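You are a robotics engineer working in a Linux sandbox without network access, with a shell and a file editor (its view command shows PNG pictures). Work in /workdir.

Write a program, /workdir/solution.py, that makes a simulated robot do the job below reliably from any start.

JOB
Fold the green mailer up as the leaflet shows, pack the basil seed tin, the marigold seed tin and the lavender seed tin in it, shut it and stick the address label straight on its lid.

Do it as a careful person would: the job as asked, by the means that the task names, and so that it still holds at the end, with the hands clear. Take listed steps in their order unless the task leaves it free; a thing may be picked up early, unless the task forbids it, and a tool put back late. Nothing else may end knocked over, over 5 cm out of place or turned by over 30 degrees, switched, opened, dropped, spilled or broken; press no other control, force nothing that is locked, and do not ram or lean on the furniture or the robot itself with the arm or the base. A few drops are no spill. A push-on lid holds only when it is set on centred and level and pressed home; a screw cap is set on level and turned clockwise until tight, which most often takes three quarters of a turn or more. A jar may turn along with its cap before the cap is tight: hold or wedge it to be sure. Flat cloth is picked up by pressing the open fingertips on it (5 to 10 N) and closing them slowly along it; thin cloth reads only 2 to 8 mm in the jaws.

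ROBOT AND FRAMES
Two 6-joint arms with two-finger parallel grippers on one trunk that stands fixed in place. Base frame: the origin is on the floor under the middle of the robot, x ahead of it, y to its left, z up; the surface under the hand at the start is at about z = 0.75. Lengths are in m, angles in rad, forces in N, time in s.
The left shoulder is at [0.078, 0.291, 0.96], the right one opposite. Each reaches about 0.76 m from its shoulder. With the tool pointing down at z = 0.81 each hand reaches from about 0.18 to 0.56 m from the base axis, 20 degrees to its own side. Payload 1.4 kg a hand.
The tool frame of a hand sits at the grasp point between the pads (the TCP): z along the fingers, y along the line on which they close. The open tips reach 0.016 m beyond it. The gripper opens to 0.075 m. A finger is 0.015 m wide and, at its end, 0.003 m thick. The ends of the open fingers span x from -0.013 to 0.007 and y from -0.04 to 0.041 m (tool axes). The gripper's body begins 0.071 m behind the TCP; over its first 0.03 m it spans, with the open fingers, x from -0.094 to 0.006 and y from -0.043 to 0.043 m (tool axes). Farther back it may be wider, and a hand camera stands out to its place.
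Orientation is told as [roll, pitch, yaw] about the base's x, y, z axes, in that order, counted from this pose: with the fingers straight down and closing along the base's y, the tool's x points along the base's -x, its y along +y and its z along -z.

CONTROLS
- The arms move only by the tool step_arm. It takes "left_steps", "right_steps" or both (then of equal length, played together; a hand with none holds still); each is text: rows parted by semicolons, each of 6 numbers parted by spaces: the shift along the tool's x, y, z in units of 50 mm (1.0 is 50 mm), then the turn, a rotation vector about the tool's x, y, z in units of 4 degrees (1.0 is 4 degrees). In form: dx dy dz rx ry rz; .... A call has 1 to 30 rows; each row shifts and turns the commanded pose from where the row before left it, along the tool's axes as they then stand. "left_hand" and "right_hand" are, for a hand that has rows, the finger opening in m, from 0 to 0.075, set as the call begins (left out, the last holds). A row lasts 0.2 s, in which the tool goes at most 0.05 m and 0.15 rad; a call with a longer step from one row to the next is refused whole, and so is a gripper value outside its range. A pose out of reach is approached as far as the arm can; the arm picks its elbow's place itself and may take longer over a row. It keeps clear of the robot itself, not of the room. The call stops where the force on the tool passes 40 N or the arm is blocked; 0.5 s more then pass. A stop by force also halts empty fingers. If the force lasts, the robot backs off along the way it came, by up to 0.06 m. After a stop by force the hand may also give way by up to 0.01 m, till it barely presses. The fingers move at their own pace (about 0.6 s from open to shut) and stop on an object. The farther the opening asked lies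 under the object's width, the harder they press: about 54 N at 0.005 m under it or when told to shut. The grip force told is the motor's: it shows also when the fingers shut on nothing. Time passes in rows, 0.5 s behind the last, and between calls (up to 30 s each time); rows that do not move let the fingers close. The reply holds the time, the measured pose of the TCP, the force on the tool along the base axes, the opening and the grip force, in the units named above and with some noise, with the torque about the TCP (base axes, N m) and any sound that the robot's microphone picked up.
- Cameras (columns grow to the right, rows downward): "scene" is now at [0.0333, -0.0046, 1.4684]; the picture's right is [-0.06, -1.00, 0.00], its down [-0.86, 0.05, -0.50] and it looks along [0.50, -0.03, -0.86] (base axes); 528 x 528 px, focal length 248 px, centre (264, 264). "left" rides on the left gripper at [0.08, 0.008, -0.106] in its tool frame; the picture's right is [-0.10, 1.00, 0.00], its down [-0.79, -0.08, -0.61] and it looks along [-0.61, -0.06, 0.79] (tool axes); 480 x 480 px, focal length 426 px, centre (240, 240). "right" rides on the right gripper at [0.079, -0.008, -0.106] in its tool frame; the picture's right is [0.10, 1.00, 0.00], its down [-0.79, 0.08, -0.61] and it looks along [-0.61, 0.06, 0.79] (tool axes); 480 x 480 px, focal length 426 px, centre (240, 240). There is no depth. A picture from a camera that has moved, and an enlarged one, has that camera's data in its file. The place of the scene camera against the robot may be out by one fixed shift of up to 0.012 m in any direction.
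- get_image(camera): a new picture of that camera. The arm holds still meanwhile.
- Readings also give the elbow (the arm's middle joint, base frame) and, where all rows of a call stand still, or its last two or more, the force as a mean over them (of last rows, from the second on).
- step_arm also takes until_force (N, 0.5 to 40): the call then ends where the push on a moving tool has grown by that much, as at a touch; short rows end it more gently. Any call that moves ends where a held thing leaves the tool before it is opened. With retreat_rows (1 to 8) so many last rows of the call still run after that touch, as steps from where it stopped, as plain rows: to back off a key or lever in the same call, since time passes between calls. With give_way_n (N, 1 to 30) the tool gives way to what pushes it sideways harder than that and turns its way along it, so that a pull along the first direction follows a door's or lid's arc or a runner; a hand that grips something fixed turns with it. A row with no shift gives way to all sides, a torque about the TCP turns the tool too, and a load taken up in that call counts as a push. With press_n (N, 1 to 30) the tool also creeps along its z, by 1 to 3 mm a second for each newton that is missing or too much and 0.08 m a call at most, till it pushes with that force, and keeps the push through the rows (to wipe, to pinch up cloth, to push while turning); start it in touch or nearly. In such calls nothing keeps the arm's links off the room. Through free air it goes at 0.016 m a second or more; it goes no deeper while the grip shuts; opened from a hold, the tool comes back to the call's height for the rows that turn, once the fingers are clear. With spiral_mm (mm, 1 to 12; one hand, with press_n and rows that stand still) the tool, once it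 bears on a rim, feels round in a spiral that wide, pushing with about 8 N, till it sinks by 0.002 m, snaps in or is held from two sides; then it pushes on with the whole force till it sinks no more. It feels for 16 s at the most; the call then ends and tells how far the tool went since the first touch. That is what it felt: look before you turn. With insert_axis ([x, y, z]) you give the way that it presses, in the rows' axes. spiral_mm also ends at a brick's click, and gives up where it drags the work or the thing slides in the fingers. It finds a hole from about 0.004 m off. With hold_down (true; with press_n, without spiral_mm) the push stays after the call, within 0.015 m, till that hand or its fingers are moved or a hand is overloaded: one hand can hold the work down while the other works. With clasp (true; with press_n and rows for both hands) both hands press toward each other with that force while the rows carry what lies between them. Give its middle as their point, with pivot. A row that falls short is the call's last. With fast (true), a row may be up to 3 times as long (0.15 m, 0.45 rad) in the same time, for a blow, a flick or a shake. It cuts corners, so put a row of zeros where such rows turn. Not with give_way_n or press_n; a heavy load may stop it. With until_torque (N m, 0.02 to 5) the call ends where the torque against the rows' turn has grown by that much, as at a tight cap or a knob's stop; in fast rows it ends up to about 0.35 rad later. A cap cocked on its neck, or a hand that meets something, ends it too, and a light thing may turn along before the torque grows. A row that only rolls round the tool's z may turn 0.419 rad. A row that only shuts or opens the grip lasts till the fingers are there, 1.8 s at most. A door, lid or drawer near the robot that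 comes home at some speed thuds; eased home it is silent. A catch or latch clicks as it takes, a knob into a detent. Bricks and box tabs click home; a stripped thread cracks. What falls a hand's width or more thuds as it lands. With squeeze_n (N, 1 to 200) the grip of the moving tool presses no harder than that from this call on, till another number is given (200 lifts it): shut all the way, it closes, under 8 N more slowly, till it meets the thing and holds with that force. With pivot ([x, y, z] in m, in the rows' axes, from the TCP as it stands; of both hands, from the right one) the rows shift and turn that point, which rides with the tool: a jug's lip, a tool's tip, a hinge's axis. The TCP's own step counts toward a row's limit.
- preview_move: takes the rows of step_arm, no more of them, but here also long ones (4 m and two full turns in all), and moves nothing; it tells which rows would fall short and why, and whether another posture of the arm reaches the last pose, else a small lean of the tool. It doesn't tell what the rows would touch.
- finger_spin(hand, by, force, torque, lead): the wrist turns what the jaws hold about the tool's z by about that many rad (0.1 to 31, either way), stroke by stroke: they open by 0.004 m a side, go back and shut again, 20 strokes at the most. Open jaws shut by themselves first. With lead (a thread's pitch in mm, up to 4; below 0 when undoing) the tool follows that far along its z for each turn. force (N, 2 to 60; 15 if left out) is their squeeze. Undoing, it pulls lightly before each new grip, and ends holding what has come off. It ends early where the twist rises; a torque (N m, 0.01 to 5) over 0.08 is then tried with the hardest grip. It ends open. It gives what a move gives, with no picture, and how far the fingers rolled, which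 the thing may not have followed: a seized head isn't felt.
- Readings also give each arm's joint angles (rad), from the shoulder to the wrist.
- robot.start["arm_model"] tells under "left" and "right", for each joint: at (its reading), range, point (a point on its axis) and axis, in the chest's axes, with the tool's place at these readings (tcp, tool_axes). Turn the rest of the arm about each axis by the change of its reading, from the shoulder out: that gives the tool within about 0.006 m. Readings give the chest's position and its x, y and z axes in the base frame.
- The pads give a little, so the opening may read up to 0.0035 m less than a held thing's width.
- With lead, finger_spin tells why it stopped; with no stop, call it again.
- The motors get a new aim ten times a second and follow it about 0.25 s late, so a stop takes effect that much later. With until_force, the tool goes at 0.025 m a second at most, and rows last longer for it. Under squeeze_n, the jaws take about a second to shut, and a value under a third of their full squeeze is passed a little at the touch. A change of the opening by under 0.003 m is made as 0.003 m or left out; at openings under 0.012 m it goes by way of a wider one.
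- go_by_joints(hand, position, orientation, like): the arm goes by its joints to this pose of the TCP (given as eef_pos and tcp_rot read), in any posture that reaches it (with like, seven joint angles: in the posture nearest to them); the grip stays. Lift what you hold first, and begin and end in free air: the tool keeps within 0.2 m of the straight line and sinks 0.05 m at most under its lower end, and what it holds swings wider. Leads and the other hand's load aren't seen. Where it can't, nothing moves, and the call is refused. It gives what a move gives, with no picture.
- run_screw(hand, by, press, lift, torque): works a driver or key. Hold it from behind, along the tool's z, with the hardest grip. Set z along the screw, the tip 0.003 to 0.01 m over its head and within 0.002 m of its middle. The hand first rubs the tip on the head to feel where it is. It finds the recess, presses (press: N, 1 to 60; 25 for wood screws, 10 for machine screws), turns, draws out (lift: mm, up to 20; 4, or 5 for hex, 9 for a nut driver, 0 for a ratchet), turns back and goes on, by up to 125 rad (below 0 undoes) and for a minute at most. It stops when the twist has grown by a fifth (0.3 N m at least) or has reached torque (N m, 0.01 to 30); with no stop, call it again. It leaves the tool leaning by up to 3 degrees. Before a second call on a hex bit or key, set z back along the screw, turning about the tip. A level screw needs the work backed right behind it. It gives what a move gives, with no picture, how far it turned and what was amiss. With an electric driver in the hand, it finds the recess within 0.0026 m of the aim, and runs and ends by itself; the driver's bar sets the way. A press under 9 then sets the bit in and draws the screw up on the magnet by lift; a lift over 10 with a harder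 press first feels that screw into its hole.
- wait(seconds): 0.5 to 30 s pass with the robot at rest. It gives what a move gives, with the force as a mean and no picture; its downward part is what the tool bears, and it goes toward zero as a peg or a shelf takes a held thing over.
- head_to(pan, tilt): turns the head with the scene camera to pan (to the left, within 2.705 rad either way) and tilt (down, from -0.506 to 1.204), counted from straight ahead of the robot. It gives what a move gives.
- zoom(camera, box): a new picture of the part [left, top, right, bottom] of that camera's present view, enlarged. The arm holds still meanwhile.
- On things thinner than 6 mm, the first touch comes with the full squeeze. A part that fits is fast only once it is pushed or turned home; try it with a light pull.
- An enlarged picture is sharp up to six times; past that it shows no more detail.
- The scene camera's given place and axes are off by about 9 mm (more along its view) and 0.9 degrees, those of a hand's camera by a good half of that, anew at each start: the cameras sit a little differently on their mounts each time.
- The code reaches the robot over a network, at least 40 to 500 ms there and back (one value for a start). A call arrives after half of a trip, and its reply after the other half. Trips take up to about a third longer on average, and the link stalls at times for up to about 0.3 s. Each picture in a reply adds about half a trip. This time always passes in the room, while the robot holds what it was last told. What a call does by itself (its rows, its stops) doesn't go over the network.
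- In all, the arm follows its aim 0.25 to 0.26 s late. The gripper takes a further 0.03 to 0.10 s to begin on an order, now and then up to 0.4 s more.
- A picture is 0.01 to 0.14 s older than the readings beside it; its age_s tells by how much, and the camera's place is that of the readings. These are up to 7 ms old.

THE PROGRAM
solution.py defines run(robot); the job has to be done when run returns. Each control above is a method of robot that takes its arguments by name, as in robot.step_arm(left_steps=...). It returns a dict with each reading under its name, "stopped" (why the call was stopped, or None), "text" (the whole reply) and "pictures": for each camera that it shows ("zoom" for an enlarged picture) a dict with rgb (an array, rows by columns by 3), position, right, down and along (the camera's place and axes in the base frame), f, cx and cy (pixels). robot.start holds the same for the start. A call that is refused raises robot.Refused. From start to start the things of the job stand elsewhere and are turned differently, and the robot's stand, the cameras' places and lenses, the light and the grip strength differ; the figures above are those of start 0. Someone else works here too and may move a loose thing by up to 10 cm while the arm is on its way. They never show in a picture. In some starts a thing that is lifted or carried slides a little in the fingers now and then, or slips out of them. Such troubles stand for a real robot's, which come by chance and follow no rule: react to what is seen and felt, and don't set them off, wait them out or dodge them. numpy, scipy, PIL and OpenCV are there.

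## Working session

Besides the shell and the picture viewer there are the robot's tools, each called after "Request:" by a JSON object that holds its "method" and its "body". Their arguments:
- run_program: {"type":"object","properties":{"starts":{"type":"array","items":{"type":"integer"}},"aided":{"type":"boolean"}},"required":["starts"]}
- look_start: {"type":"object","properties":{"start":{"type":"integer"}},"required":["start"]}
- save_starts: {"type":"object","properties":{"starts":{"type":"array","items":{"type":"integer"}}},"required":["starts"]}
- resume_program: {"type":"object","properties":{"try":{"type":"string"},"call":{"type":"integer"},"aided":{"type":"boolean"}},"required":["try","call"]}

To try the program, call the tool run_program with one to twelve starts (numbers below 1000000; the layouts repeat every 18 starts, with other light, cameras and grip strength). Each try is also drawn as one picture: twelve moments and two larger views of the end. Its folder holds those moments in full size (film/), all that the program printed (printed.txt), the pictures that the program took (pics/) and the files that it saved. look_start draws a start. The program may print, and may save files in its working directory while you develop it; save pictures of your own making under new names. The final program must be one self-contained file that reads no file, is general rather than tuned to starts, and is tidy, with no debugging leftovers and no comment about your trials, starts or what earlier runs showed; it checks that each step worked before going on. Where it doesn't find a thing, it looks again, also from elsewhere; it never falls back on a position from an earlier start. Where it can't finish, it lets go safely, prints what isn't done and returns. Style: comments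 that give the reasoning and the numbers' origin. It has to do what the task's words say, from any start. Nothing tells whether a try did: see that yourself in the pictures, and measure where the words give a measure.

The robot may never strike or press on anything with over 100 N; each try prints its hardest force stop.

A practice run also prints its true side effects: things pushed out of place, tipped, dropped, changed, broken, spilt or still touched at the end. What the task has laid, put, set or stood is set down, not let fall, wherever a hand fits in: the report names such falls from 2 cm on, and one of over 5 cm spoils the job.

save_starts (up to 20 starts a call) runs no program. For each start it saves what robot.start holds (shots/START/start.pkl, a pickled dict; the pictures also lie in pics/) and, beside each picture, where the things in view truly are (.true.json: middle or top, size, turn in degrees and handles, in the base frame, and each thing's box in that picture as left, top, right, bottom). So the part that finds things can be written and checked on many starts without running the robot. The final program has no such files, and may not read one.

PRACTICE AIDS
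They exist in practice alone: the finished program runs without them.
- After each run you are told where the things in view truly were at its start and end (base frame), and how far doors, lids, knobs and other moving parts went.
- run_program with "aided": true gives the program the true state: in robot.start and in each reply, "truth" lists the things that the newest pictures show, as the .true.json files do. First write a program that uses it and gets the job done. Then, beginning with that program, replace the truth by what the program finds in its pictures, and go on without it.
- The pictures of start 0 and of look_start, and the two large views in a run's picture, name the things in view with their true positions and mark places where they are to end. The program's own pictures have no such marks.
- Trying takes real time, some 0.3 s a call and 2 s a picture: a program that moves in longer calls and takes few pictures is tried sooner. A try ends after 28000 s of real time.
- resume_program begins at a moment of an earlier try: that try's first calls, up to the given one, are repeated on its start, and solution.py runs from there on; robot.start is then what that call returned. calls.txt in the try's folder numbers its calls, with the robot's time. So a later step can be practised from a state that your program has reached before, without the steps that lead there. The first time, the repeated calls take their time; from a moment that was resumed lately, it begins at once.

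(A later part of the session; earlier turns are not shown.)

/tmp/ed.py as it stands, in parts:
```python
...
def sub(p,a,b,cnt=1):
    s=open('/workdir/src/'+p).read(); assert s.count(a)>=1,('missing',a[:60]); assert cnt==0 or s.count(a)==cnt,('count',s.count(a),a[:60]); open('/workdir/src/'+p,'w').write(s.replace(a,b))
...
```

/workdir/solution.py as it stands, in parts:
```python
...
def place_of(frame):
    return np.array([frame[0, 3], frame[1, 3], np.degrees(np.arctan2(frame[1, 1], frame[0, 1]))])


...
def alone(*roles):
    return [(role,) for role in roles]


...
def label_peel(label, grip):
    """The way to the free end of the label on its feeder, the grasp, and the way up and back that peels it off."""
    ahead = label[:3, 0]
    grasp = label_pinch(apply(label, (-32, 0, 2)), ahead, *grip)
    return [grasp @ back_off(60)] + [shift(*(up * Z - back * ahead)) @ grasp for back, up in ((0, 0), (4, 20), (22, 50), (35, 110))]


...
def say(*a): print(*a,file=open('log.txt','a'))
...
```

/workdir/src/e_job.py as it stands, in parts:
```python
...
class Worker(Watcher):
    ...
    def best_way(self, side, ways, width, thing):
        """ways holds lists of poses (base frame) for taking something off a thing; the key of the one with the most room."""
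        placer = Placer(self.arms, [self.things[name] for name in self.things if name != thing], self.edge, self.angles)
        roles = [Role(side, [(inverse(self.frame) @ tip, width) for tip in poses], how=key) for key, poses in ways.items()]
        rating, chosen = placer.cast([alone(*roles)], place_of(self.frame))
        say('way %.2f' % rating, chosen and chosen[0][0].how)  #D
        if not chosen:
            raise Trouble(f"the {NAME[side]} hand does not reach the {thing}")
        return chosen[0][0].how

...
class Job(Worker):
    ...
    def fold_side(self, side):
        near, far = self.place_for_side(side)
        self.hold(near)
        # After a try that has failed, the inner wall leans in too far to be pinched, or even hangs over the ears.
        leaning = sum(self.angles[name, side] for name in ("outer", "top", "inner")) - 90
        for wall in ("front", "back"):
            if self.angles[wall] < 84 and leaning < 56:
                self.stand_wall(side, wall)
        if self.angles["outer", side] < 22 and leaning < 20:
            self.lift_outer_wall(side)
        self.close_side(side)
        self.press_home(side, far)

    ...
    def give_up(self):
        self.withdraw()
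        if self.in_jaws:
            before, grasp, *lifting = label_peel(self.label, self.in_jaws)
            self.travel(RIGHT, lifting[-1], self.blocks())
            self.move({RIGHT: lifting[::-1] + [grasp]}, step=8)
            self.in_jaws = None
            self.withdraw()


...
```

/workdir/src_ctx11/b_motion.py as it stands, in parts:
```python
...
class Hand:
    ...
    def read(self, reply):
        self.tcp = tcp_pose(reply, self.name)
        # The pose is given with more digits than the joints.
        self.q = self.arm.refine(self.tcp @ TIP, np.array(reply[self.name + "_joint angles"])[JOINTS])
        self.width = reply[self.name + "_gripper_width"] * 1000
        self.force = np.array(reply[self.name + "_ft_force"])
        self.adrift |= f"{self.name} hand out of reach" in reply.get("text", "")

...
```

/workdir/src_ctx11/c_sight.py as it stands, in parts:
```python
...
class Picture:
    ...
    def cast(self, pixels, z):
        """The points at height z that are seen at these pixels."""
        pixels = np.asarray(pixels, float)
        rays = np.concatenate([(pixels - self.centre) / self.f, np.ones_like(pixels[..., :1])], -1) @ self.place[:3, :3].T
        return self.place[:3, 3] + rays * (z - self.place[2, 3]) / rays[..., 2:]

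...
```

```bash
cd /workdir; sed -i 's|if self.angles\["outer", side\] < 22 and leaning < 20:|if self.angles["outer", side] < 14 and leaning < 20:|' src/e_job.py; cat src/a_geo.py
```

```text
"""Fold the green mailer, pack three seed tins, shut it and label it.

Lengths are in mm, angles in degrees (joints in rad), forces in N. A pose is a 4 x 4 matrix.
The box frame has its origin on the table under the middle of the mailer's floor, x to the right
along the front wall, y toward the lid and z up. "side" is +1 for right and -1 for left.
"""
import re
from collections import Counter
from contextlib import suppress

import cv2
import numpy as np
from scipy.ndimage import map_coordinates
from scipy.optimize import least_squares
from scipy.spatial.distance import cdist
from scipy.spatial.transform import Rotation

X, Y, Z = np.eye(3)
RIGHT, LEFT = 1, -1
NAME = {RIGHT: "right", LEFT: "left"}
TABLE_Z = 750.0  # given with the task


class Trouble(Exception):
    """A step could not be done as planned; the caller looks again and decides."""


# ---------------------------------------------------------------- geometry

def sin(deg):
    return np.sin(np.radians(deg))


def cos(deg):
    return np.cos(np.radians(deg))


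def unit(v):
    return np.asarray(v, float) / np.linalg.norm(v)


def cross(a, b):
    return np.array([a[1] * b[2] - a[2] * b[1], a[2] * b[0] - a[0] * b[2], a[0] * b[1] - a[1] * b[0]])


def exp_rot(v):
    """Rotation matrix of a rotation vector in rad."""
    t = np.linalg.norm(v)
    if t < 1e-12:
        return np.eye(3)
    k = np.array([[0, -v[2], v[1]], [v[2], 0, -v[0]], [-v[1], v[0], 0]]) / t
    return np.eye(3) + np.sin(t) * k + (1 - np.cos(t)) * k @ k


def log_rot(r):
    return Rotation.from_matrix(r).as_rotvec()


def pose(r=np.eye(3), p=(0, 0, 0)):
    t = np.eye(4)
    t[:3, :3], t[:3, 3] = r, p
    return t


def shift(x, y, z):
    return pose(p=(x, y, z))


def turn(axis, deg, about=(0, 0, 0)):
    r = exp_rot(np.asarray(axis, float) * np.radians(deg))
    return pose(r, about - r @ about)


def inverse(t):
    return pose(t[:3, :3].T, -t[:3, :3].T @ t[:3, 3])


def apply(t, points):
    """Moves points by a pose, or by each of a stack of poses."""
    return np.asarray(points, float) @ np.swapaxes(t[..., :3, :3], -1, -2) + (t[:3, 3] if t.ndim == 2 else t[:, None, :3, 3])


def nudge(x):
    """A small pose from three shifts (mm) and three turns (mrad)."""
    return pose(exp_rot(np.asarray(x[3:]) / 1000), x[:3])


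def nudge_of(t):
    return np.r_[t[:3, 3], log_rot(t[:3, :3]) * 1000]


def blend(a, b, f):
    w = log_rot(b[:3, :3] @ a[:3, :3].T)
    return pose(exp_rot(w * f) @ a[:3, :3], a[:3, 3] + f * (b[:3, 3] - a[:3, 3]))


def gap(a, b):
    """Distance (mm) and angle (degrees) between two poses."""
    return np.linalg.norm(a[:3, 3] - b[:3, 3]), np.degrees(np.linalg.norm(log_rot(a[:3, :3] @ b[:3, :3].T)))


def hand_pose(tip, back, camera):
    """Pose of the fingertips: back points from them to the wrist, camera roughly to the camera's side."""
    z = -unit(back)
    x = unit(camera - (np.dot(camera, z)) * z)
    return pose(np.c_[x, cross(z, x), z], tip)


def box_frame(x, y, yaw):
    """Box frame in the base frame; yaw 0 has the lid pointing straight away from the robot."""
    x, y, yaw = np.broadcast_arrays(x, y, yaw)
    o = 0.0 * x
    rows = [[sin(yaw), cos(yaw), o, x], [-cos(yaw), sin(yaw), o, y], [o, o, o + 1, o + TABLE_Z], [o, o, o, o + 1]]
    return np.moveaxis(np.array(rows), (0, 1), (-2, -1))


def place_of(frame):
    return np.array([frame[0, 3], frame[1, 3], np.degrees(np.arctan2(frame[1, 1], frame[0, 1]))])


# ---------------------------------------------------------------- the mailer
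# Measured on enlarged pictures of the flat blank. The card is 2 thick and bends about its middle.

FLOOR_X, FLOOR_Y = 85.75, 53.5  # creases of the side walls, and of the front and back walls
WALL = 49.7                     # height of the walls
EAR_X, TOP_X, INNER_X = 83.3, 135.7, 140.5
LID_Y, WING_X, TUCK_Y = 103.4, 77.3, 207.0
MID = 1.0


def both_halves(half):
    return half + [(-x, y) for x, y in reversed(half)]


def mailer_panels():
    """name: (parent, point on the crease, axis of folding up, outline in the flat blank)."""
    ear = [(EAR_X, 55.2), (128.5, 55.3), (132.3, 59.2), (132.3, 86.2), (107.8, 100.2), (EAR_X, 102.0)]
    tuck = [(73.3, TUCK_Y), (73.3, 233), (71, 242), (64, 250), (53, 253.3)]
    wing = [(WING_X, 104.5), (88.5, 109.5), (99.5, 119.5), (109.5, 134), (119.1, 149.8), (119.1, 189.4), (WING_X, 204.7)]
    panels = {
        "floor": (None, None, None, both_halves([(FLOOR_X, -FLOOR_Y), (FLOOR_X, FLOOR_Y)])),
        "front": ("floor", (0, -FLOOR_Y), -X, both_halves([(EAR_X, -103.0), (EAR_X, -FLOOR_Y)])),
        "back": ("floor", (0, FLOOR_Y), X, both_halves([(EAR_X, FLOOR_Y), (EAR_X, LID_Y)])),
        "lid": ("back", (0, LID_Y), X, both_halves([(WING_X, LID_Y), (WING_X, TUCK_Y)])),
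        "tuck": ("lid", (0, TUCK_Y), X, both_halves(tuck))}
    for side in (RIGHT, LEFT):
        def strip(x0, x1, y0, y1):
            return [(x0, -y0), (x1, -y1), (x1, y1), (x0, y0)]
        parts = {"front ear": ("front", EAR_X, [(x, -y) for x, y in reversed(ear)]),
                 "back ear": ("back", EAR_X, ear),
                 "outer": ("floor", FLOOR_X, strip(FLOOR_X, TOP_X, 53.8, 53.8)),
                 "top": (("outer", side), TOP_X, strip(TOP_X, INNER_X, 51.8, 51.5)),
                 "inner": (("top", side), INNER_X, strip(INNER_X, 188.5, 51.5, 48.3)),
                 "wing": ("lid", WING_X, wing)}
        for name, (parent, crease, outline) in parts.items():
            outline = [(side * x, y) for x, y in outline][::side]
            panels[name, side] = (parent, (side * crease, 0), -side * Y, outline)
    return {name: (parent, at and np.array([*at, MID]), axis, np.array([(x, y, MID) for x, y in outline]))
            for name, (parent, at, axis, outline) in panels.items()}


PANELS = mailer_panels()


def panel_poses(angles):
    """For each panel, the pose that takes its points from the flat blank to the box frame."""
    poses = {"floor": np.eye(4)}
    for name, (parent, at, axis, _) in PANELS.items():
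        if parent:
            poses[name] = poses[parent] @ turn(axis, angles.get(name, 0), at)
    return poses


def rolled(angles, side):
    return angles["outer", side] > 85


def tuck_folded(angles):
    return angles["tuck"] > 52


def lid_down(angles):
    return angles["lid"] > 60


# ---------------------------------------------------------------- the arms

TIP = shift(0, 0, 16)  # the fingertips end 16 beyond the TCP
DOWN = np.diag([-1.0, 1, -1])
JOINTS = [0, 1, 3, 4, 5, 6]  # the third of the seven readings is a dummy
# From readings of small free moves and of pressing on the table: a joint stays put until its aim leads by
# its slack (rad, and more for each N m that it bears), and it gives way by 1 / STIFFNESS (rad per N mm).
SLACK, SLACK_BY_LOAD = np.array([[6, 3.8, 3, 10, 10.7, 12.5], [2, 2, 2, 6.5, 14, 14]]) / 1000
STIFFNESS = np.array([70, 70, 70, 10, 10.5, 10]) * 1000.0
LEVER = np.array([450, 450, 400, 250, 200, 100])  # about how far a rad of each joint moves the hand
# How an arm differs from its readings, from fits to hand pictures. The rows: the joints' zeros (mrad), their
# sag (mrad per N m), and the places of the hand's camera and of the whole arm (mm and mrad).
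USUAL_ERRORS = np.array([[0, 0, 5, 0, 0, 0], [0, .8, .8, 8.5, 4, 0], [0, 0, 0, 0, 0, 0], [5, 0, -3, 0, -18, 0]])
ERROR_SPREADS = np.array([[10, 10, 12, 50, 30, 60], [.1, .7, 1.5, 3, 5, .1], [4, 4, 7, 5, 5, 5], [14, 5, 3, 6, 3, .1]])
PLAY = np.array([1.5, 1.2, .3, 0, 1.3, 1.5]) / 1000  # rad by which a joint trails its motor


def tcp_pose(reply, name):
    return pose(Rotation.from_euler("xyz", reply[name + "_tcp_rot"]).as_matrix() @ DOWN, np.array(reply[name + "_eef_pos"]) * 1000)


def camera_pose(data):
    axes = Rotation.from_matrix(np.c_[data["right"], data["down"], data["along"]]).as_matrix()
    return pose(axes, np.array(data["position"]) * 1000)


class Arm:
    """Kinematics of one arm, with the errors of its readings as far as they have been measured."""

    def __init__(self, start, side):
        self.side, self.name = side, NAME[side]
        model, chest = start["arm_model"][self.name], np.array(start["chest position"])
        self.at, self.range = np.array(model["at"])[JOINTS], np.array(model["range"])[JOINTS]
        self.points = (np.array(model["point"])[JOINTS] + chest) * 1000
        self.axes = np.array([unit(a) for a in np.array(model["axis"])[JOINTS]])
        axes = Rotation.from_matrix(np.array(model["tool_axes"]).T).as_matrix()
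        self.tool = pose(axes, (np.array(model["tcp"]) + chest) * 1000)
        self.lens = inverse(tcp_pose(start, self.name)) @ camera_pose(start["pictures"][self.name])
        self.set_errors(np.zeros(24))
        # Link lengths for the closed-form solution, with the upper arm upright and the rest level.
        tcp, p, _ = self.chain([0, 0, np.pi / 2, 0, np.pi / 2, 0])
        self.foot, self.shoulder = p[0, :2], np.array([p[1, 0] - p[0, 0], p[1, 2]])
        self.upper, self.fore = np.linalg.norm(p[2] - p[1]), np.linalg.norm(p[3] - p[2])
        self.crook = np.arctan2(p[3, 2] - p[2, 2], p[3, 0] - p[2, 0])
        self.knuckle = p[4, 0] - p[3, 0]
        self.wrist = apply(inverse(tcp @ TIP), [p[4, 0], p[5, 1], p[5, 2]])

    def set_errors(self, x):
        """x counts in spreads from what is usual."""
        offset, sag, mount, stand = USUAL_ERRORS + ERROR_SPREADS * x.reshape(4, 6)
        self.offset, self.sag, self.mount = offset / 1000, sag / 1000, nudge(mount)
        self.stand = shift(*self.points[0]) @ nudge(stand) @ shift(*-self.points[0])
        self.unstand = inverse(self.stand)

    def chain(self, q):
        """TCP pose, and a point and the direction of each joint's axis."""
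        r, p, points, axes = np.eye(3), np.zeros(3), [], []
        for point, axis, angle in zip(self.points, self.axes, q - self.at):
            points.append(r @ point + p)
            axes.append(r @ axis)
            step = exp_rot(axis * angle)
            p, r = p + r @ (point - step @ point), r @ step
        return pose(r, p) @ self.tool, np.array(points), np.array(axes)

    def jacobian(self, q):
        tcp, points, axes = self.chain(q)
        tip = tcp @ TIP
        return np.vstack([np.cross(axes, tip[:3, 3] - points).T, axes.T]), tip

    def gravity(self, q):
        """Rough torque of the arm's weight about each joint (N m); it only has to scale the sag and the slack."""
        tcp, p, axes = self.chain(q)
        at = np.array([p[1], (p[1] + p[2]) / 2, (p[2] + p[3]) / 2, (p[3] + p[4]) / 2, p[5], p[5] + 40 * tcp[:3, 2]])
        mass = np.array([0, 1.4, 1.0, .45, .4, .7])
        return np.array([cross(mass[j:] @ (at[j:] - p[j]), -.00981 * Z) @ axes[j] for j in range(6)])

    def true_joints(self, q):
        return q + self.offset + self.sag * self.gravity(q)

    def tip(self, q):
        """Where the fingertips truly are at the joint readings q."""
        return self.stand @ self.chain(self.true_joints(q))[0] @ TIP

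    def camera(self, q):
        return self.tip(q) @ inverse(TIP) @ self.lens @ self.mount

    def closed_form(self, tip):
        """True joint angles, elbow up, and the room (rad) left to limits, full stretch and singular poses.
        Takes one pose or a stack of them."""
        def dot(a, b):
            return (a * b).sum(-1)

        tip = self.unstand @ tip
        x, z = tip[..., :3, 0], tip[..., :3, 2]
        wrist = tip[..., :3, :3] @ self.wrist + tip[..., :3, 3]
        out = (wrist - [*self.foot, 0]) * [1, 1, 0]
        radius = np.sqrt(dot(out, out))
        u = out / radius[..., None]
        n = u[..., [1, 0, 2]] * [-1, 1, 0]
        pitch = np.arctan2(-z[..., 2], dot(z, u))
        a5 = u * np.sin(pitch)[..., None] + Z * np.cos(pitch)[..., None]
        r = radius - self.shoulder[0] - self.knuckle * np.cos(pitch)
        h = wrist[..., 2] - self.shoulder[1] + self.knuckle * np.sin(pitch)
        c = (r * r + h * h - self.upper ** 2 - self.fore ** 2) / (2 * self.upper * self.fore)
        bend = np.arccos(np.clip(c, -1, 1))
        q2 = np.arctan2(r, h) - np.arctan2(self.fore * np.sin(bend), self.upper + self.fore * np.cos(bend))
        q3, q5 = bend + self.crook, np.arccos(np.clip(self.side * dot(z, n), -1, 1))
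        # The left arm is the mirror image of the right one.
        q = np.stack([self.side * np.arctan2(u[..., 1], u[..., 0]), q2, q3, pitch + np.pi / 2 - q2 - q3, q5,
                      self.side * np.arctan2(dot(x, np.cross(a5, z)), -dot(x, a5))], -1)
        low, high = self.range.T + self.offset
        return q, np.min([np.minimum(q - low, high - q).min(-1), np.where(c < 1, bend - .25, .75 - c),
                          np.minimum(q5, np.pi - q5) - .25, (radius - 90) / 150], 0)

    def regular(self, q):
        """Whether rows can lead through q: elbow and wrist bent, the wrist in front of the shoulder."""
        out = self.shoulder[0] + self.upper * np.sin(q[1]) + self.fore * np.sin(q[1] + q[2] - self.crook)
        return q[2] - self.crook > .2 and .2 < q[4] < np.pi - .2 and out + self.knuckle * np.sin(q[1] + q[2] + q[3]) > 70

    def refine(self, tip, q):
        for _ in range(6):
            j, now = self.jacobian(q)
            error = np.r_[tip[:3, 3] - now[:3, 3], log_rot(tip[:3, :3] @ now[:3, :3].T)]
            if np.abs(error[:3]).max() < .01 and np.abs(error[3:]).max() < 1e-4:
                break
            q = q + np.linalg.lstsq(j, error, rcond=1e-6)[0]
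        return q

    def solve(self, tip):
        """Joint readings at which the fingertips are truly at this pose."""
        q, room = self.closed_form(tip)
        if room > -.1:
            q = self.refine(self.unstand @ tip, q)
            q = q - self.offset - self.sag * self.gravity(q)
            if min((q - self.range[:, 0]).min(), (self.range[:, 1] - q).min()) > .025:
                return q
        raise Trouble(f"the {self.name} hand can't reach {np.round(tip[:3, 3])}")
```

```bash
cd /workdir; cat src/c_sight.py
```

```text
# ---------------------------------------------------------------- seeing the mailer

HIDDEN_X = 195  # up to here the robot's shoulder plate hides the table from the scene camera


def blobs(mask):
    """The connected parts of a mask, the largest first."""
    count, labels, stats, _ = cv2.connectedComponentsWithStats(mask.astype(np.uint8))
    return [labels == k for k in 1 + np.argsort(-stats[1:, cv2.CC_STAT_AREA])[:12]]


def disc(radius):
    return cv2.getStructuringElement(cv2.MORPH_ELLIPSE, (2 * int(round(radius)) + 1,) * 2)


def tidy(mask, bridge, speck):
    """Closes gaps and then drops specks, each up to the given radius in pixels."""
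    return cv2.morphologyEx(cv2.morphologyEx(mask.astype(np.uint8), cv2.MORPH_CLOSE, disc(bridge)), cv2.MORPH_OPEN, disc(speck)) > 0


def sample(image, pixels):
    return map_coordinates(image, [pixels[..., 1], pixels[..., 0]], order=1, mode="nearest")


class Picture:
    """place is the camera's pose in the base frame, with z along its view."""

    def __init__(self, data, place):
        self.place, self.f, self.centre = place, data["f"], np.array([data["cx"], data["cy"]]) - .5
        self.rgb = cv2.GaussianBlur(np.asarray(data["rgb"], np.float32), (0, 0), .7)
        red, self.level, blue = np.moveaxis(self.rgb, -1, 0)
        self.excess = self.level - (red + blue) / 2
        # The card reads about 0.35 on this scale in light and in shade, table and robot 0 or less.
        self.green = (self.level - np.maximum(red, blue)) / (self.level + 15) > .1

    def project(self, points, place=None):
        seen = apply(inverse(self.place if place is None else place), points)
        return self.centre + self.f * seen[..., :2] / np.maximum(seen[..., 2:], 1)

    def cast(self, pixels, z):
        """The points at height z that are seen at these pixels."""
        pixels = np.asarray(pixels, float)
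        rays = np.concatenate([(pixels - self.centre) / self.f, np.ones_like(pixels[..., :1])], -1) @ self.place[:3, :3].T
        return self.place[:3, 3] + rays * (z - self.place[2, 3]) / rays[..., 2:]

    def scale(self, point):
        """Pixels per mm at a point."""
        return self.f / apply(inverse(self.place), point)[2]

    def shows(self, pixels):
        return ((pixels > 3) & (pixels < len(self.rgb) - 4)).all(-1)

    def top_view(self, xs, ys, z):
        """Colours on a level grid; rows go with xs and columns with ys."""
        pixels = self.project(np.stack(np.broadcast_arrays(xs[:, None], ys, z), -1)).astype(np.float32)
        return cv2.remap(self.rgb, pixels, None, cv2.INTER_LINEAR)

    def taken_over(self, mask, f, centre):
        """A mask of another picture from the same place, in this one's pixels."""
        warp = np.c_[self.f / f * np.eye(2), self.centre - self.f / f * centre]
        return cv2.warpAffine(mask.astype(np.float32), warp, self.green.shape[::-1]) > .1

    def mailer(self):
        """The largest green patch; the card's tan cut edges are bridged."""
        found = blobs(tidy(self.green, 2, 1))
        if not found:
            raise Trouble("the mailer is not in view")
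        return found[0]

    def silhouette(self, frame, angles):
        poses, mask = panel_poses(angles), np.zeros(self.green.shape, np.uint8)
        for name, (_, _, _, outline) in PANELS.items():
            cv2.fillConvexPoly(mask, np.int32(self.project(apply(frame @ poses[name], outline)) * 8), 1, shift=3)
        return mask > 0


def blank_map():
    """The number of the panel at each mm of the flat blank, whose origin is at (300, 300)."""
    ys, xs = np.mgrid[-300:300, -300:300]
    numbers = np.full(xs.shape, -1)
    for number, (_, _, _, outline) in enumerate(PANELS.values()):
        inside = [(b[0] - a[0]) * (ys - a[1]) >= (b[1] - a[1]) * (xs - a[0]) for a, b in zip(outline, np.roll(outline, -1, 0))]
        numbers[np.all(inside, 0)] = number
    return numbers


BLANK = blank_map()


def panel_at(points):
    index = np.clip(np.rint(np.nan_to_num(points[..., :2])) + 300, 0, 599).astype(int)
    return BLANK[index[..., 1], index[..., 0]]


def edge_samples():
    """Points 6 apart round each panel: the panel's number, the point, the edge's direction, and whether it is cut."""
    rows = []
    for number, (_, _, _, outline) in enumerate(PANELS.values()):
        for a, b in zip(outline, np.roll(outline, -1, 0)):
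            count = int(np.linalg.norm(b - a) / 6)
            rows += [(number, a + (b - a) * (k + .5) / count, unit(b - a)) for k in range(count)]
    numbers, points, directions = map(np.array, zip(*rows))
    beyond, names = panel_at(points + 1.2 * np.cross(directions, Z)), list(PANELS)
    hinged = [b >= 0 and (PANELS[names[a]][0] == names[b] or PANELS[names[b]][0] == names[a]) for a, b in zip(numbers, beyond)]
    return numbers, points, directions, ~np.array(hinged)


EDGE_PANEL, EDGE_POINT, EDGE_DIRECTION, EDGE_CUT = edge_samples()


def stacked_poses(angles):
    return np.array(list(panel_poses(angles).values()))


def carried(poses, points):
    """Each point moved by its own pose."""
    return np.einsum("nij,nj->ni", poses[:, :3, :3], points) + poses[:, :3, 3]


class Edges:
    """The edges of the mailer that a camera should see, and what its picture has near them.
    camera is that camera's pose in the box frame."""

    def __init__(self, picture, camera, angles, radius):
        poses, eye = stacked_poses(angles), camera[:3, 3]
        undo = np.linalg.inv(poses)
        eyes = apply(undo, eye[None])

        def first_card(points):
            """How far along the ray to each point (1 is at the point) it first meets the card."""
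            rays = apply(undo, points) - eyes
            way = (MID - eyes[..., 2]) / np.where(np.abs(rays[..., 2]) < 1e-9, 1e-9, rays[..., 2])
            return np.where(panel_at(eyes + way[..., None] * rays) == np.arange(len(poses))[:, None], way, np.inf).min(0)

        # The green ends at the rim of the face that is turned to the camera.
        facing = np.sign(eyes[:, 0, 2] - MID)[EDGE_PANEL, None]
        flat = EDGE_POINT + facing * Z
        points = carried(poses[EDGE_PANEL], flat)
        rays, ways = points - eye, carried(poses[EDGE_PANEL], flat + EDGE_DIRECTION) - points
        depth = np.linalg.norm(rays, axis=1)
        outward = np.cross(rays, ways) * facing
        outward /= np.linalg.norm(outward, axis=1)[:, None]
        at, within, close, beyond = (first_card(points + way * outward) for way in (0, -3, 2, 4.5))
        outer = np.isinf(close) & np.isinf(beyond)
        near = (at > 1 - 3 / depth) & np.isfinite(within) & (outer | EDGE_CUT)
        # Where the tan cut shows before other card, the green begins again at the far rim. Of a panel seen edge-on, that is all.
        far = (at > 1 - 3 / depth) & np.isfinite(beyond) & EDGE_CUT & ((np.cross(poses[EDGE_PANEL, :3, 2], ways) * rays).sum(1) > .6 * depth)
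        self.panel, self.flat = np.r_[EDGE_PANEL[near], EDGE_PANEL[far]], np.vstack([flat[near], (flat - 2 * facing * Z)[far]])
        self.outer, points = np.r_[outer[near], outer[far]], carried(poses[self.panel], self.flat)
        self.pixels = picture.project(points, camera)
        normals = picture.project(points + np.vstack([outward[near], -outward[far]]), camera) - self.pixels
        self.normals = normals / np.linalg.norm(normals, axis=1)[:, None]

        # Beyond an outer edge there is no more green. Across an inner one, it is broken by the cut or changes its shade.
        offsets = np.arange(-radius - 1.5, radius + 1.6, .5)
        lines = self.pixels[:, None] + offsets[:, None] * self.normals[:, None]
        excess, level = sample(picture.excess, lines), sample(picture.level, lines)
        ending = (excess[:, :-4] - excess[:, 4:]) / (excess.max(1, keepdims=True).clip(0) + 6)
        shading = np.abs(level[:, :-4] - level[:, 4:]) / (level.max(1, keepdims=True) + 10) * (np.arange(len(lines)) < near.sum())[:, None]
        clear = 1 - sample(picture.green.view(np.uint8), lines[:, 4:] + 5 * self.normals[:, None])
        response = np.where(self.outer[:, None], ending * clear, np.maximum(ending, 1.5 * shading))
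        response *= (excess[:, :-4] > .05 * level[:, :-4] + 1) * picture.shows(self.pixels)[:, None]
        offsets = offsets[2:-2]
        best = 1 + (response * np.exp(-.8 * (offsets / radius) ** 2))[:, 1:-1].argmax(1)
        before, self.strength, after = (response[np.arange(len(best)), best + k] for k in (-1, 0, 1))
        self.offsets = offsets[best] + .5 * np.clip(.5 * (before - after) / np.minimum(before - 2 * self.strength + after, -1e-6), -1, 1)
        self.picture, self.found = picture, self.strength > np.where(self.outer, .25, .15)

    def misses(self, camera, angles, which):
        """How far (pixels) the edges of a mailer in this state lie from those that were found."""
        pixels = self.picture.project(carried(stacked_poses(angles)[self.panel[which]], self.flat[which]), camera)
        return ((pixels - self.pixels[which]) * self.normals[which]).sum(1) - self.offsets[which]


def fit_camera(picture, frame, reach):
    """The camera's pose in the box frame from the outline of the flat blank, which is sought within reach
    pixels, and the covariance of that pose (as a nudge in the box frame). None if the outline does not fit."""
    camera = inverse(frame) @ picture.place
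    for radius in [r for r in (45, 45, 30, 20, 12, 8, 5, 3, 3) if r <= reach]:
        edges = Edges(picture, camera, {}, radius)
        which = edges.outer & edges.found
        if which.sum() < 25:
            return None
        fit = least_squares(lambda x: np.r_[edges.misses(nudge(x) @ camera, {}, which), x * (.1 if radius > 10 else .01)],
                            np.zeros(6), loss="cauchy", f_scale=max(.4, radius / 5))
        camera = nudge(fit.x) @ camera
    if (np.abs(fit.fun[:-6]) < 1).sum() < max(25, .7 * which.sum()):
        return None
    # Neighbouring points err alike, so each counts as a whole pixel off.
    return camera, np.linalg.inv(fit.jac.T @ fit.jac)


def find_mailer(picture, angles, yaws):
    """A rough frame for the mailer from its green patch alone."""
    patch = picture.mailer()

    def middle(mask):
        return picture.cast(np.argwhere(mask).mean(0)[::-1], TABLE_Z)[:2]

    target, options = middle(patch), []
    for yaw in yaws:
        at = target
        for _ in range(2):
            at = at + target - middle(picture.silhouette(box_frame(*at, yaw), angles))
        options.append(((picture.silhouette(box_frame(*at, yaw), angles) ^ patch).sum(), *at, yaw))
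    return box_frame(*min(options)[1:])


def refine_mailer(picture, frame, angles, radii, expected={}, ignored=()):
    """The frame, and those angles that have an expected value, fitted to the edges found within ever
    smaller radii (pixels). The edges of the ignored panels are left out."""
    def state(x):
        return inverse(box_frame(*x[:3])) @ picture.place, {**angles, **dict(zip(expected, x[3:]))}

    def misfit(x):
        # An expectation counts like a few points of an edge.
        return np.r_[edges.misses(*state(x), which) * np.where(edges.outer, 1, .7)[which], (x[3:] - [*expected.values()]) * .3]

    x = np.r_[place_of(frame), [angles[name] for name in expected]]
    for radius in radii:
        edges = Edges(picture, *state(x), radius)
        which = edges.found & np.array([name not in ignored for name in PANELS])[edges.panel]
        misses, step = misfit(x), np.zeros(len(x))
        slopes = np.array([misfit(x + probe) - misses for probe in np.eye(len(x)) / 10]).T * 10
        for _ in range(8):  # least squares in which the points that lie far off count ever less
            weighted = slopes.T / (1 + ((misses + slopes @ step) / max(.6, radius / 5)) ** 2)
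            step = -np.linalg.solve(weighted @ slopes + .02 * np.eye(len(x)), weighted @ misses)
        x = x + step
    return box_frame(*x[:3]), state(x)[1]


def blind_spots(picture, frame):
    """In a picture of the flat blank, all other green (the leaflet's drawings), and what the robot hides."""
    blank = cv2.dilate(picture.silhouette(frame, {}).astype(np.uint8), disc(4)) > 0
    spots = cv2.dilate((picture.green & ~blank).astype(np.uint8), disc(1.5))
    rows, columns = np.indices(spots.shape)
    return (spots > 0) | (picture.cast(np.dstack([columns, rows]), TABLE_Z)[..., 0] < HIDDEN_X + 5)


def open_hinges(angles):
    """The creases that can still turn, each before those that it carries, with the angles they may have."""
    hinges = {"back": (0, 100), "lid": (-min(angles["back"], 70), 92), "tuck": (-10, 125), "front": (0, 105)}
    for side in (RIGHT, LEFT):
        hinges["wing", side] = -10, 115
        if not rolled(angles, side):
            hinges.update({("front ear", side): (-60, 115), ("back ear", side): (-60, 115), ("outer", side): (0, 84), ("inner", side): (0, 150)})
    if rolled(angles, RIGHT) and rolled(angles, LEFT):
        del hinges["front"], hinges["back"]
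    return hinges


class Tracker:
    """Fits the mailer's frame and angles to a picture. A state is a pair of these. Where the picture
    is blind, green or the lack of it tells nothing."""
    LID = ["back", "lid", "tuck", ("wing", RIGHT), ("wing", LEFT), ("back ear", RIGHT), ("back ear", LEFT)]

    def __init__(self, picture, blind):
        self.picture, self.patch, self.blind = picture, picture.mailer(), blind | (picture.level < 28)  # deep shade has no colour
        self.scale = picture.scale(picture.cast(picture.centre, TABLE_Z))
        # Tins and label make holes in the green of a finished tray.
        outline = cv2.findContours(self.patch.astype(np.uint8), cv2.RETR_EXTERNAL, cv2.CHAIN_APPROX_SIMPLE)[0]
        self.filled = cv2.fillPoly(np.zeros(self.patch.shape, np.uint8), outline, 1) > 0

    def unexplained(self, frame, angles):
        return (self.picture.silhouette(frame, angles) ^ (self.patch if "front" in open_hinges(angles) else self.filled)) & ~self.blind

    def fault(self, frame, angles):
        """The area (square mm) of the greatest part of the picture that the state gets wrong."""
        return sum(blob.sum() for blob in blobs(tidy(self.unexplained(frame, angles), 0, 2.5 * self.scale))[:1]) / self.scale ** 2

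    def misfit(self, frame, angles, guess):
        """Area that the state gets wrong (square cm), less a reward for each edge that is where it says.
        Where the picture does not tell, the guess stands."""
        edges = Edges(self.picture, inverse(frame) @ self.picture.place, angles, 1.5 * self.scale)
        return (self.unexplained(frame, angles).sum() / self.scale ** 2 / 100 - (np.minimum(edges.strength, .4) - .14).sum()
                + sum(min(abs(angles[name] - guess[name]), 30) for name in guess) / 12)

    def best(self, frame, angles, changes, guess):
        return min(({**angles, **change} for change in [{}, *changes]), key=lambda option: self.misfit(frame, option, guess))

    def placed(self, frame, angles):
        """The frame from afar. The lid may lean other than guessed, and would pull it astray."""
        ignored = self.LID if angles["front"] > 30 and not lid_down(angles) else ()
        return refine_mailer(self.picture, frame, angles, np.array([18, 10, 5]) * self.scale, ignored=ignored)[0]

    def near(self, frame, angles, guess, *reaches):
        """Turns one crease after the other to its best angle within reach, and then fits them all together."""
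        for reach in reaches:
            for name, (low, high) in open_hinges(angles).items():
                values = angles[name] + np.arange(-reach, reach + 1, 4 if reach < 30 else 6)
                angles = self.best(frame, angles, [{name: a} for a in values if low <= a <= high], guess)
            hinges = open_hinges(angles)
            frame, angles = refine_mailer(self.picture, frame, angles, np.array([4, 2.5]) * self.scale, {name: guess[name] for name in hinges})
            angles.update({name: np.clip(angles[name], *hinges[name]) for name in hinges})
        return frame, angles

    def anywhere(self, frame, guess):
        """Tries all the shapes of the lid with its wall, and of each side."""
        backs = [guess["back"]] if rolled(guess, RIGHT) else range(0, 100, 8)
        angles = self.best(frame, guess, [{"back": back, "lid": lid} for back in backs for lid in range(-64, 92, 6) if back + lid >= 0], guess)
        for side in (RIGHT, LEFT) if angles["back"] > 50 else ():
            shapes = [(90, 90, 90)] + [(outer, max(0, roll - 90) / 2, min(roll, 45 + roll / 2)) for outer in range(0, 81, 10) for roll in range(0, 181, 12)]
            angles = self.best(frame, angles, [dict(zip([(name, side) for name in ("outer", "top", "inner")], shape)) for shape in shapes], guess)
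        return self.near(frame, angles, guess, 16, 180)

    def track(self, frame, guesses):
        """The state that is seen; frame is where the mailer should be, and the guesses are its likely shapes."""
        def least(options):
            return min(options, key=lambda option: self.misfit(*option))

        options, yaws = [], place_of(frame)[2] + np.arange(-45, 46, 5)
        for guess in guesses:
            frames = frame, self.placed(frame, guess), self.placed(find_mailer(self.picture, guess, yaws), guess)
            leaning = [{"lid": guess["lid"] + a} for a in range(-24, 25, 6)]
            options.append(least((placed, self.best(placed, guess, leaning, guess), guess) for placed in frames))
        best = least((*self.near(*option, 24), option[2]) for option in options)
        best = *self.near(*best, 180), best[2]
        if self.fault(*best[:2]) > 400:
            frames = [self.placed(frame, best[2]), self.placed(find_mailer(self.picture, best[1], yaws), best[2])]
            best = least([best] + [(*self.anywhere(placed, best[2]), best[2]) for placed in frames])
        return self.near(refine_mailer(self.picture, *best[:2], [8 * self.scale])[0], *best[1:], 8)


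TUCKED_IN = 25  # a lid that is opened less has its tuck behind the front wall; with the tuck outside it springs farther up


def with_lid(angles, opened, tuck=None):
    """The finished mailer; unless told otherwise, its tuck lies along the front wall."""
    return {**angles, "back": 90, "lid": 90 - opened, "tuck": tuck or 90 + .8 * opened, ("wing", RIGHT): 90, ("wing", LEFT): 90}


def lid_by_outline(picture, frame, angles):
    """The angles that best fit the outline in a hand's picture from the side, above the fingers."""
    tracker = Tracker(picture, np.indices(picture.green.shape)[0] > .9 * picture.centre[1])
    states = [with_lid(angles, opened, tuck) for opened in range(0, 60, 3) for tuck in ((55, 63, 71) if opened > TUCKED_IN else [None])]
    if globals().get('VERBOSE'): print('      ', [(90 - s["lid"], round(tracker.unexplained(frame, s).sum() / 100)) for s in states])  #D
    return min(states, key=lambda state: tracker.unexplained(frame, state).sum())


def nearly_shut(picture, frame, angles):
    """The state of a mailer whose lid is all but shut. The lid's outline then tells little, but its lit top ends
    at the shaded tuck: the first step in the light is sought along the way that their crease takes as the lid shuts."""
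    openings, crease = np.arange(36, -9, -1.0), [(x, TUCK_Y + 1.5, 0) for x in range(-68, 69, 2)]
    for _ in range(2):
        points = np.vstack([apply(frame @ lid_poses(opened)["lid"], crease) for opened in openings])
        light = np.log(sample(picture.level, picture.project(points)) + 10).reshape(len(openings), -1)
        steps = np.abs(np.median(light[3:] - light[:-3], axis=1))
        first = np.argmax(steps > min(.12, .8 * steps.max()))
        opened = np.clip(openings[first + np.argmax(steps[first:first + 4])] + 1, 0, TUCKED_IN)  # a lid pressed home reads 0
        angles = with_lid(angles, opened)
        if globals().get('VERBOSE'): print('      steps', np.int32(steps * 100), opened)  #D
        frame, _ = refine_mailer(picture, frame, angles, np.array([4, 2.5]) * picture.scale(frame[:3, 3]), ignored=Tracker.LID)
    return frame, angles
```

```bash
cd /workdir; cat > dev/final.sh <<'E'
#!/bin/bash
cd /workdir; cat src/a_geo.py src/b_motion.py src/c_sight.py src/c_things.py src/d_moves.py src/e_eyes.py src/e_job.py | grep -v '#D$' > solution.py; python3 -m py_compile solution.py
E
chmod +x dev/final.sh; dev/final.sh; cat > dev/lint.py <<'E'
import ast,builtins,re,symtable
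src=open('/workdir/solution.py').read(); T=ast.parse(src)
loads={n.id for n in ast.walk(T) if isinstance(n,ast.Name) and isinstance(n.ctx,ast.Load)}
attrs={n.attr for n in ast.walk(T) if isinstance(n,ast.Attribute) and isinstance(n.ctx,ast.Load)}
top=symtable.symtable(src,'s','exec'); G={s.get_name() for s in top.get_symbols() if s.is_assigned() or s.is_imported() or s.is_namespace()}
print('unused globals',G-loads)
print('unused methods',{f.name for c in ast.walk(T) if isinstance(c,ast.ClassDef) for f in c.body if isinstance(f,ast.FunctionDef)}-attrs)
print('unused attrs',{n.attr for n in ast.walk(T) if isinstance(n,ast.Attribute) and isinstance(n.ctx,ast.Store)}-attrs)
def walk(t):
    for s in t.get_symbols():
        if s.is_global() and s.get_name() not in G and not hasattr(builtins,s.get_name()): print('UNDEFINED',t.get_name(),s.get_name())
    for c in t.get_children(): walk(c)
walk(top)
for f in ast.walk(T):
    if isinstance(f,ast.FunctionDef):
        L={n.id for n in ast.walk(f) if isinstance(n,ast.Name) and isinstance(n.ctx,ast.Load)}
        S={n.id for n in ast.walk(f) if isinstance(n,ast.Name) and isinstance(n.ctx,ast.Store)}|{a.arg for a in f.args.args}
        if S-L-{'_','self'}: print('unused local',f.name,S-L-{'_','self'})
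print(len(src.split('\n')),'lines, longest',max(map(len,src.split('\n'))))
for i,l in enumerate(src.split('\n'),1):
    if re.search(r'\b(trial|earlier run|practice|truth|pickle|open\(|start \d)',l): print(i,l)
E
python3 dev/lint.py
```

```text
unused globals set()
unused methods set()
unused attrs set()
unused local blobs {'count'}
unused local best_way {'rating'}
unused local give_up {'before'}
2527 lines, longest 156
```

```bash
cd /workdir; cat > /tmp/e.py <<'E'
exec(open('/workdir/dev/ed.py').read())
sub('c_sight.py','count, labels, stats, _ = cv2','_, labels, stats, _ = cv2',1)
sub('e_job.py','''        rating, chosen = placer.cast([alone(*roles)], place_of(self.frame))
        say('way %.2f' % rating, chosen''','''        _, chosen = placer.cast([alone(*roles)], place_of(self.frame))
        say('way %.2f' % _, chosen''',1)
sub('e_job.py','before, grasp, *lifting = label_peel(self.label, self.in_jaws)','_, grasp, *lifting = label_peel(self.label, self.in_jaws)',1)
E
python3 /tmp/e.py; dev/final.sh; python3 dev/lint.py; cp solution.py dev/final_v1.txt
```

```text
unused globals set()
unused methods set()
unused attrs set()
2527 lines, longest 156
```

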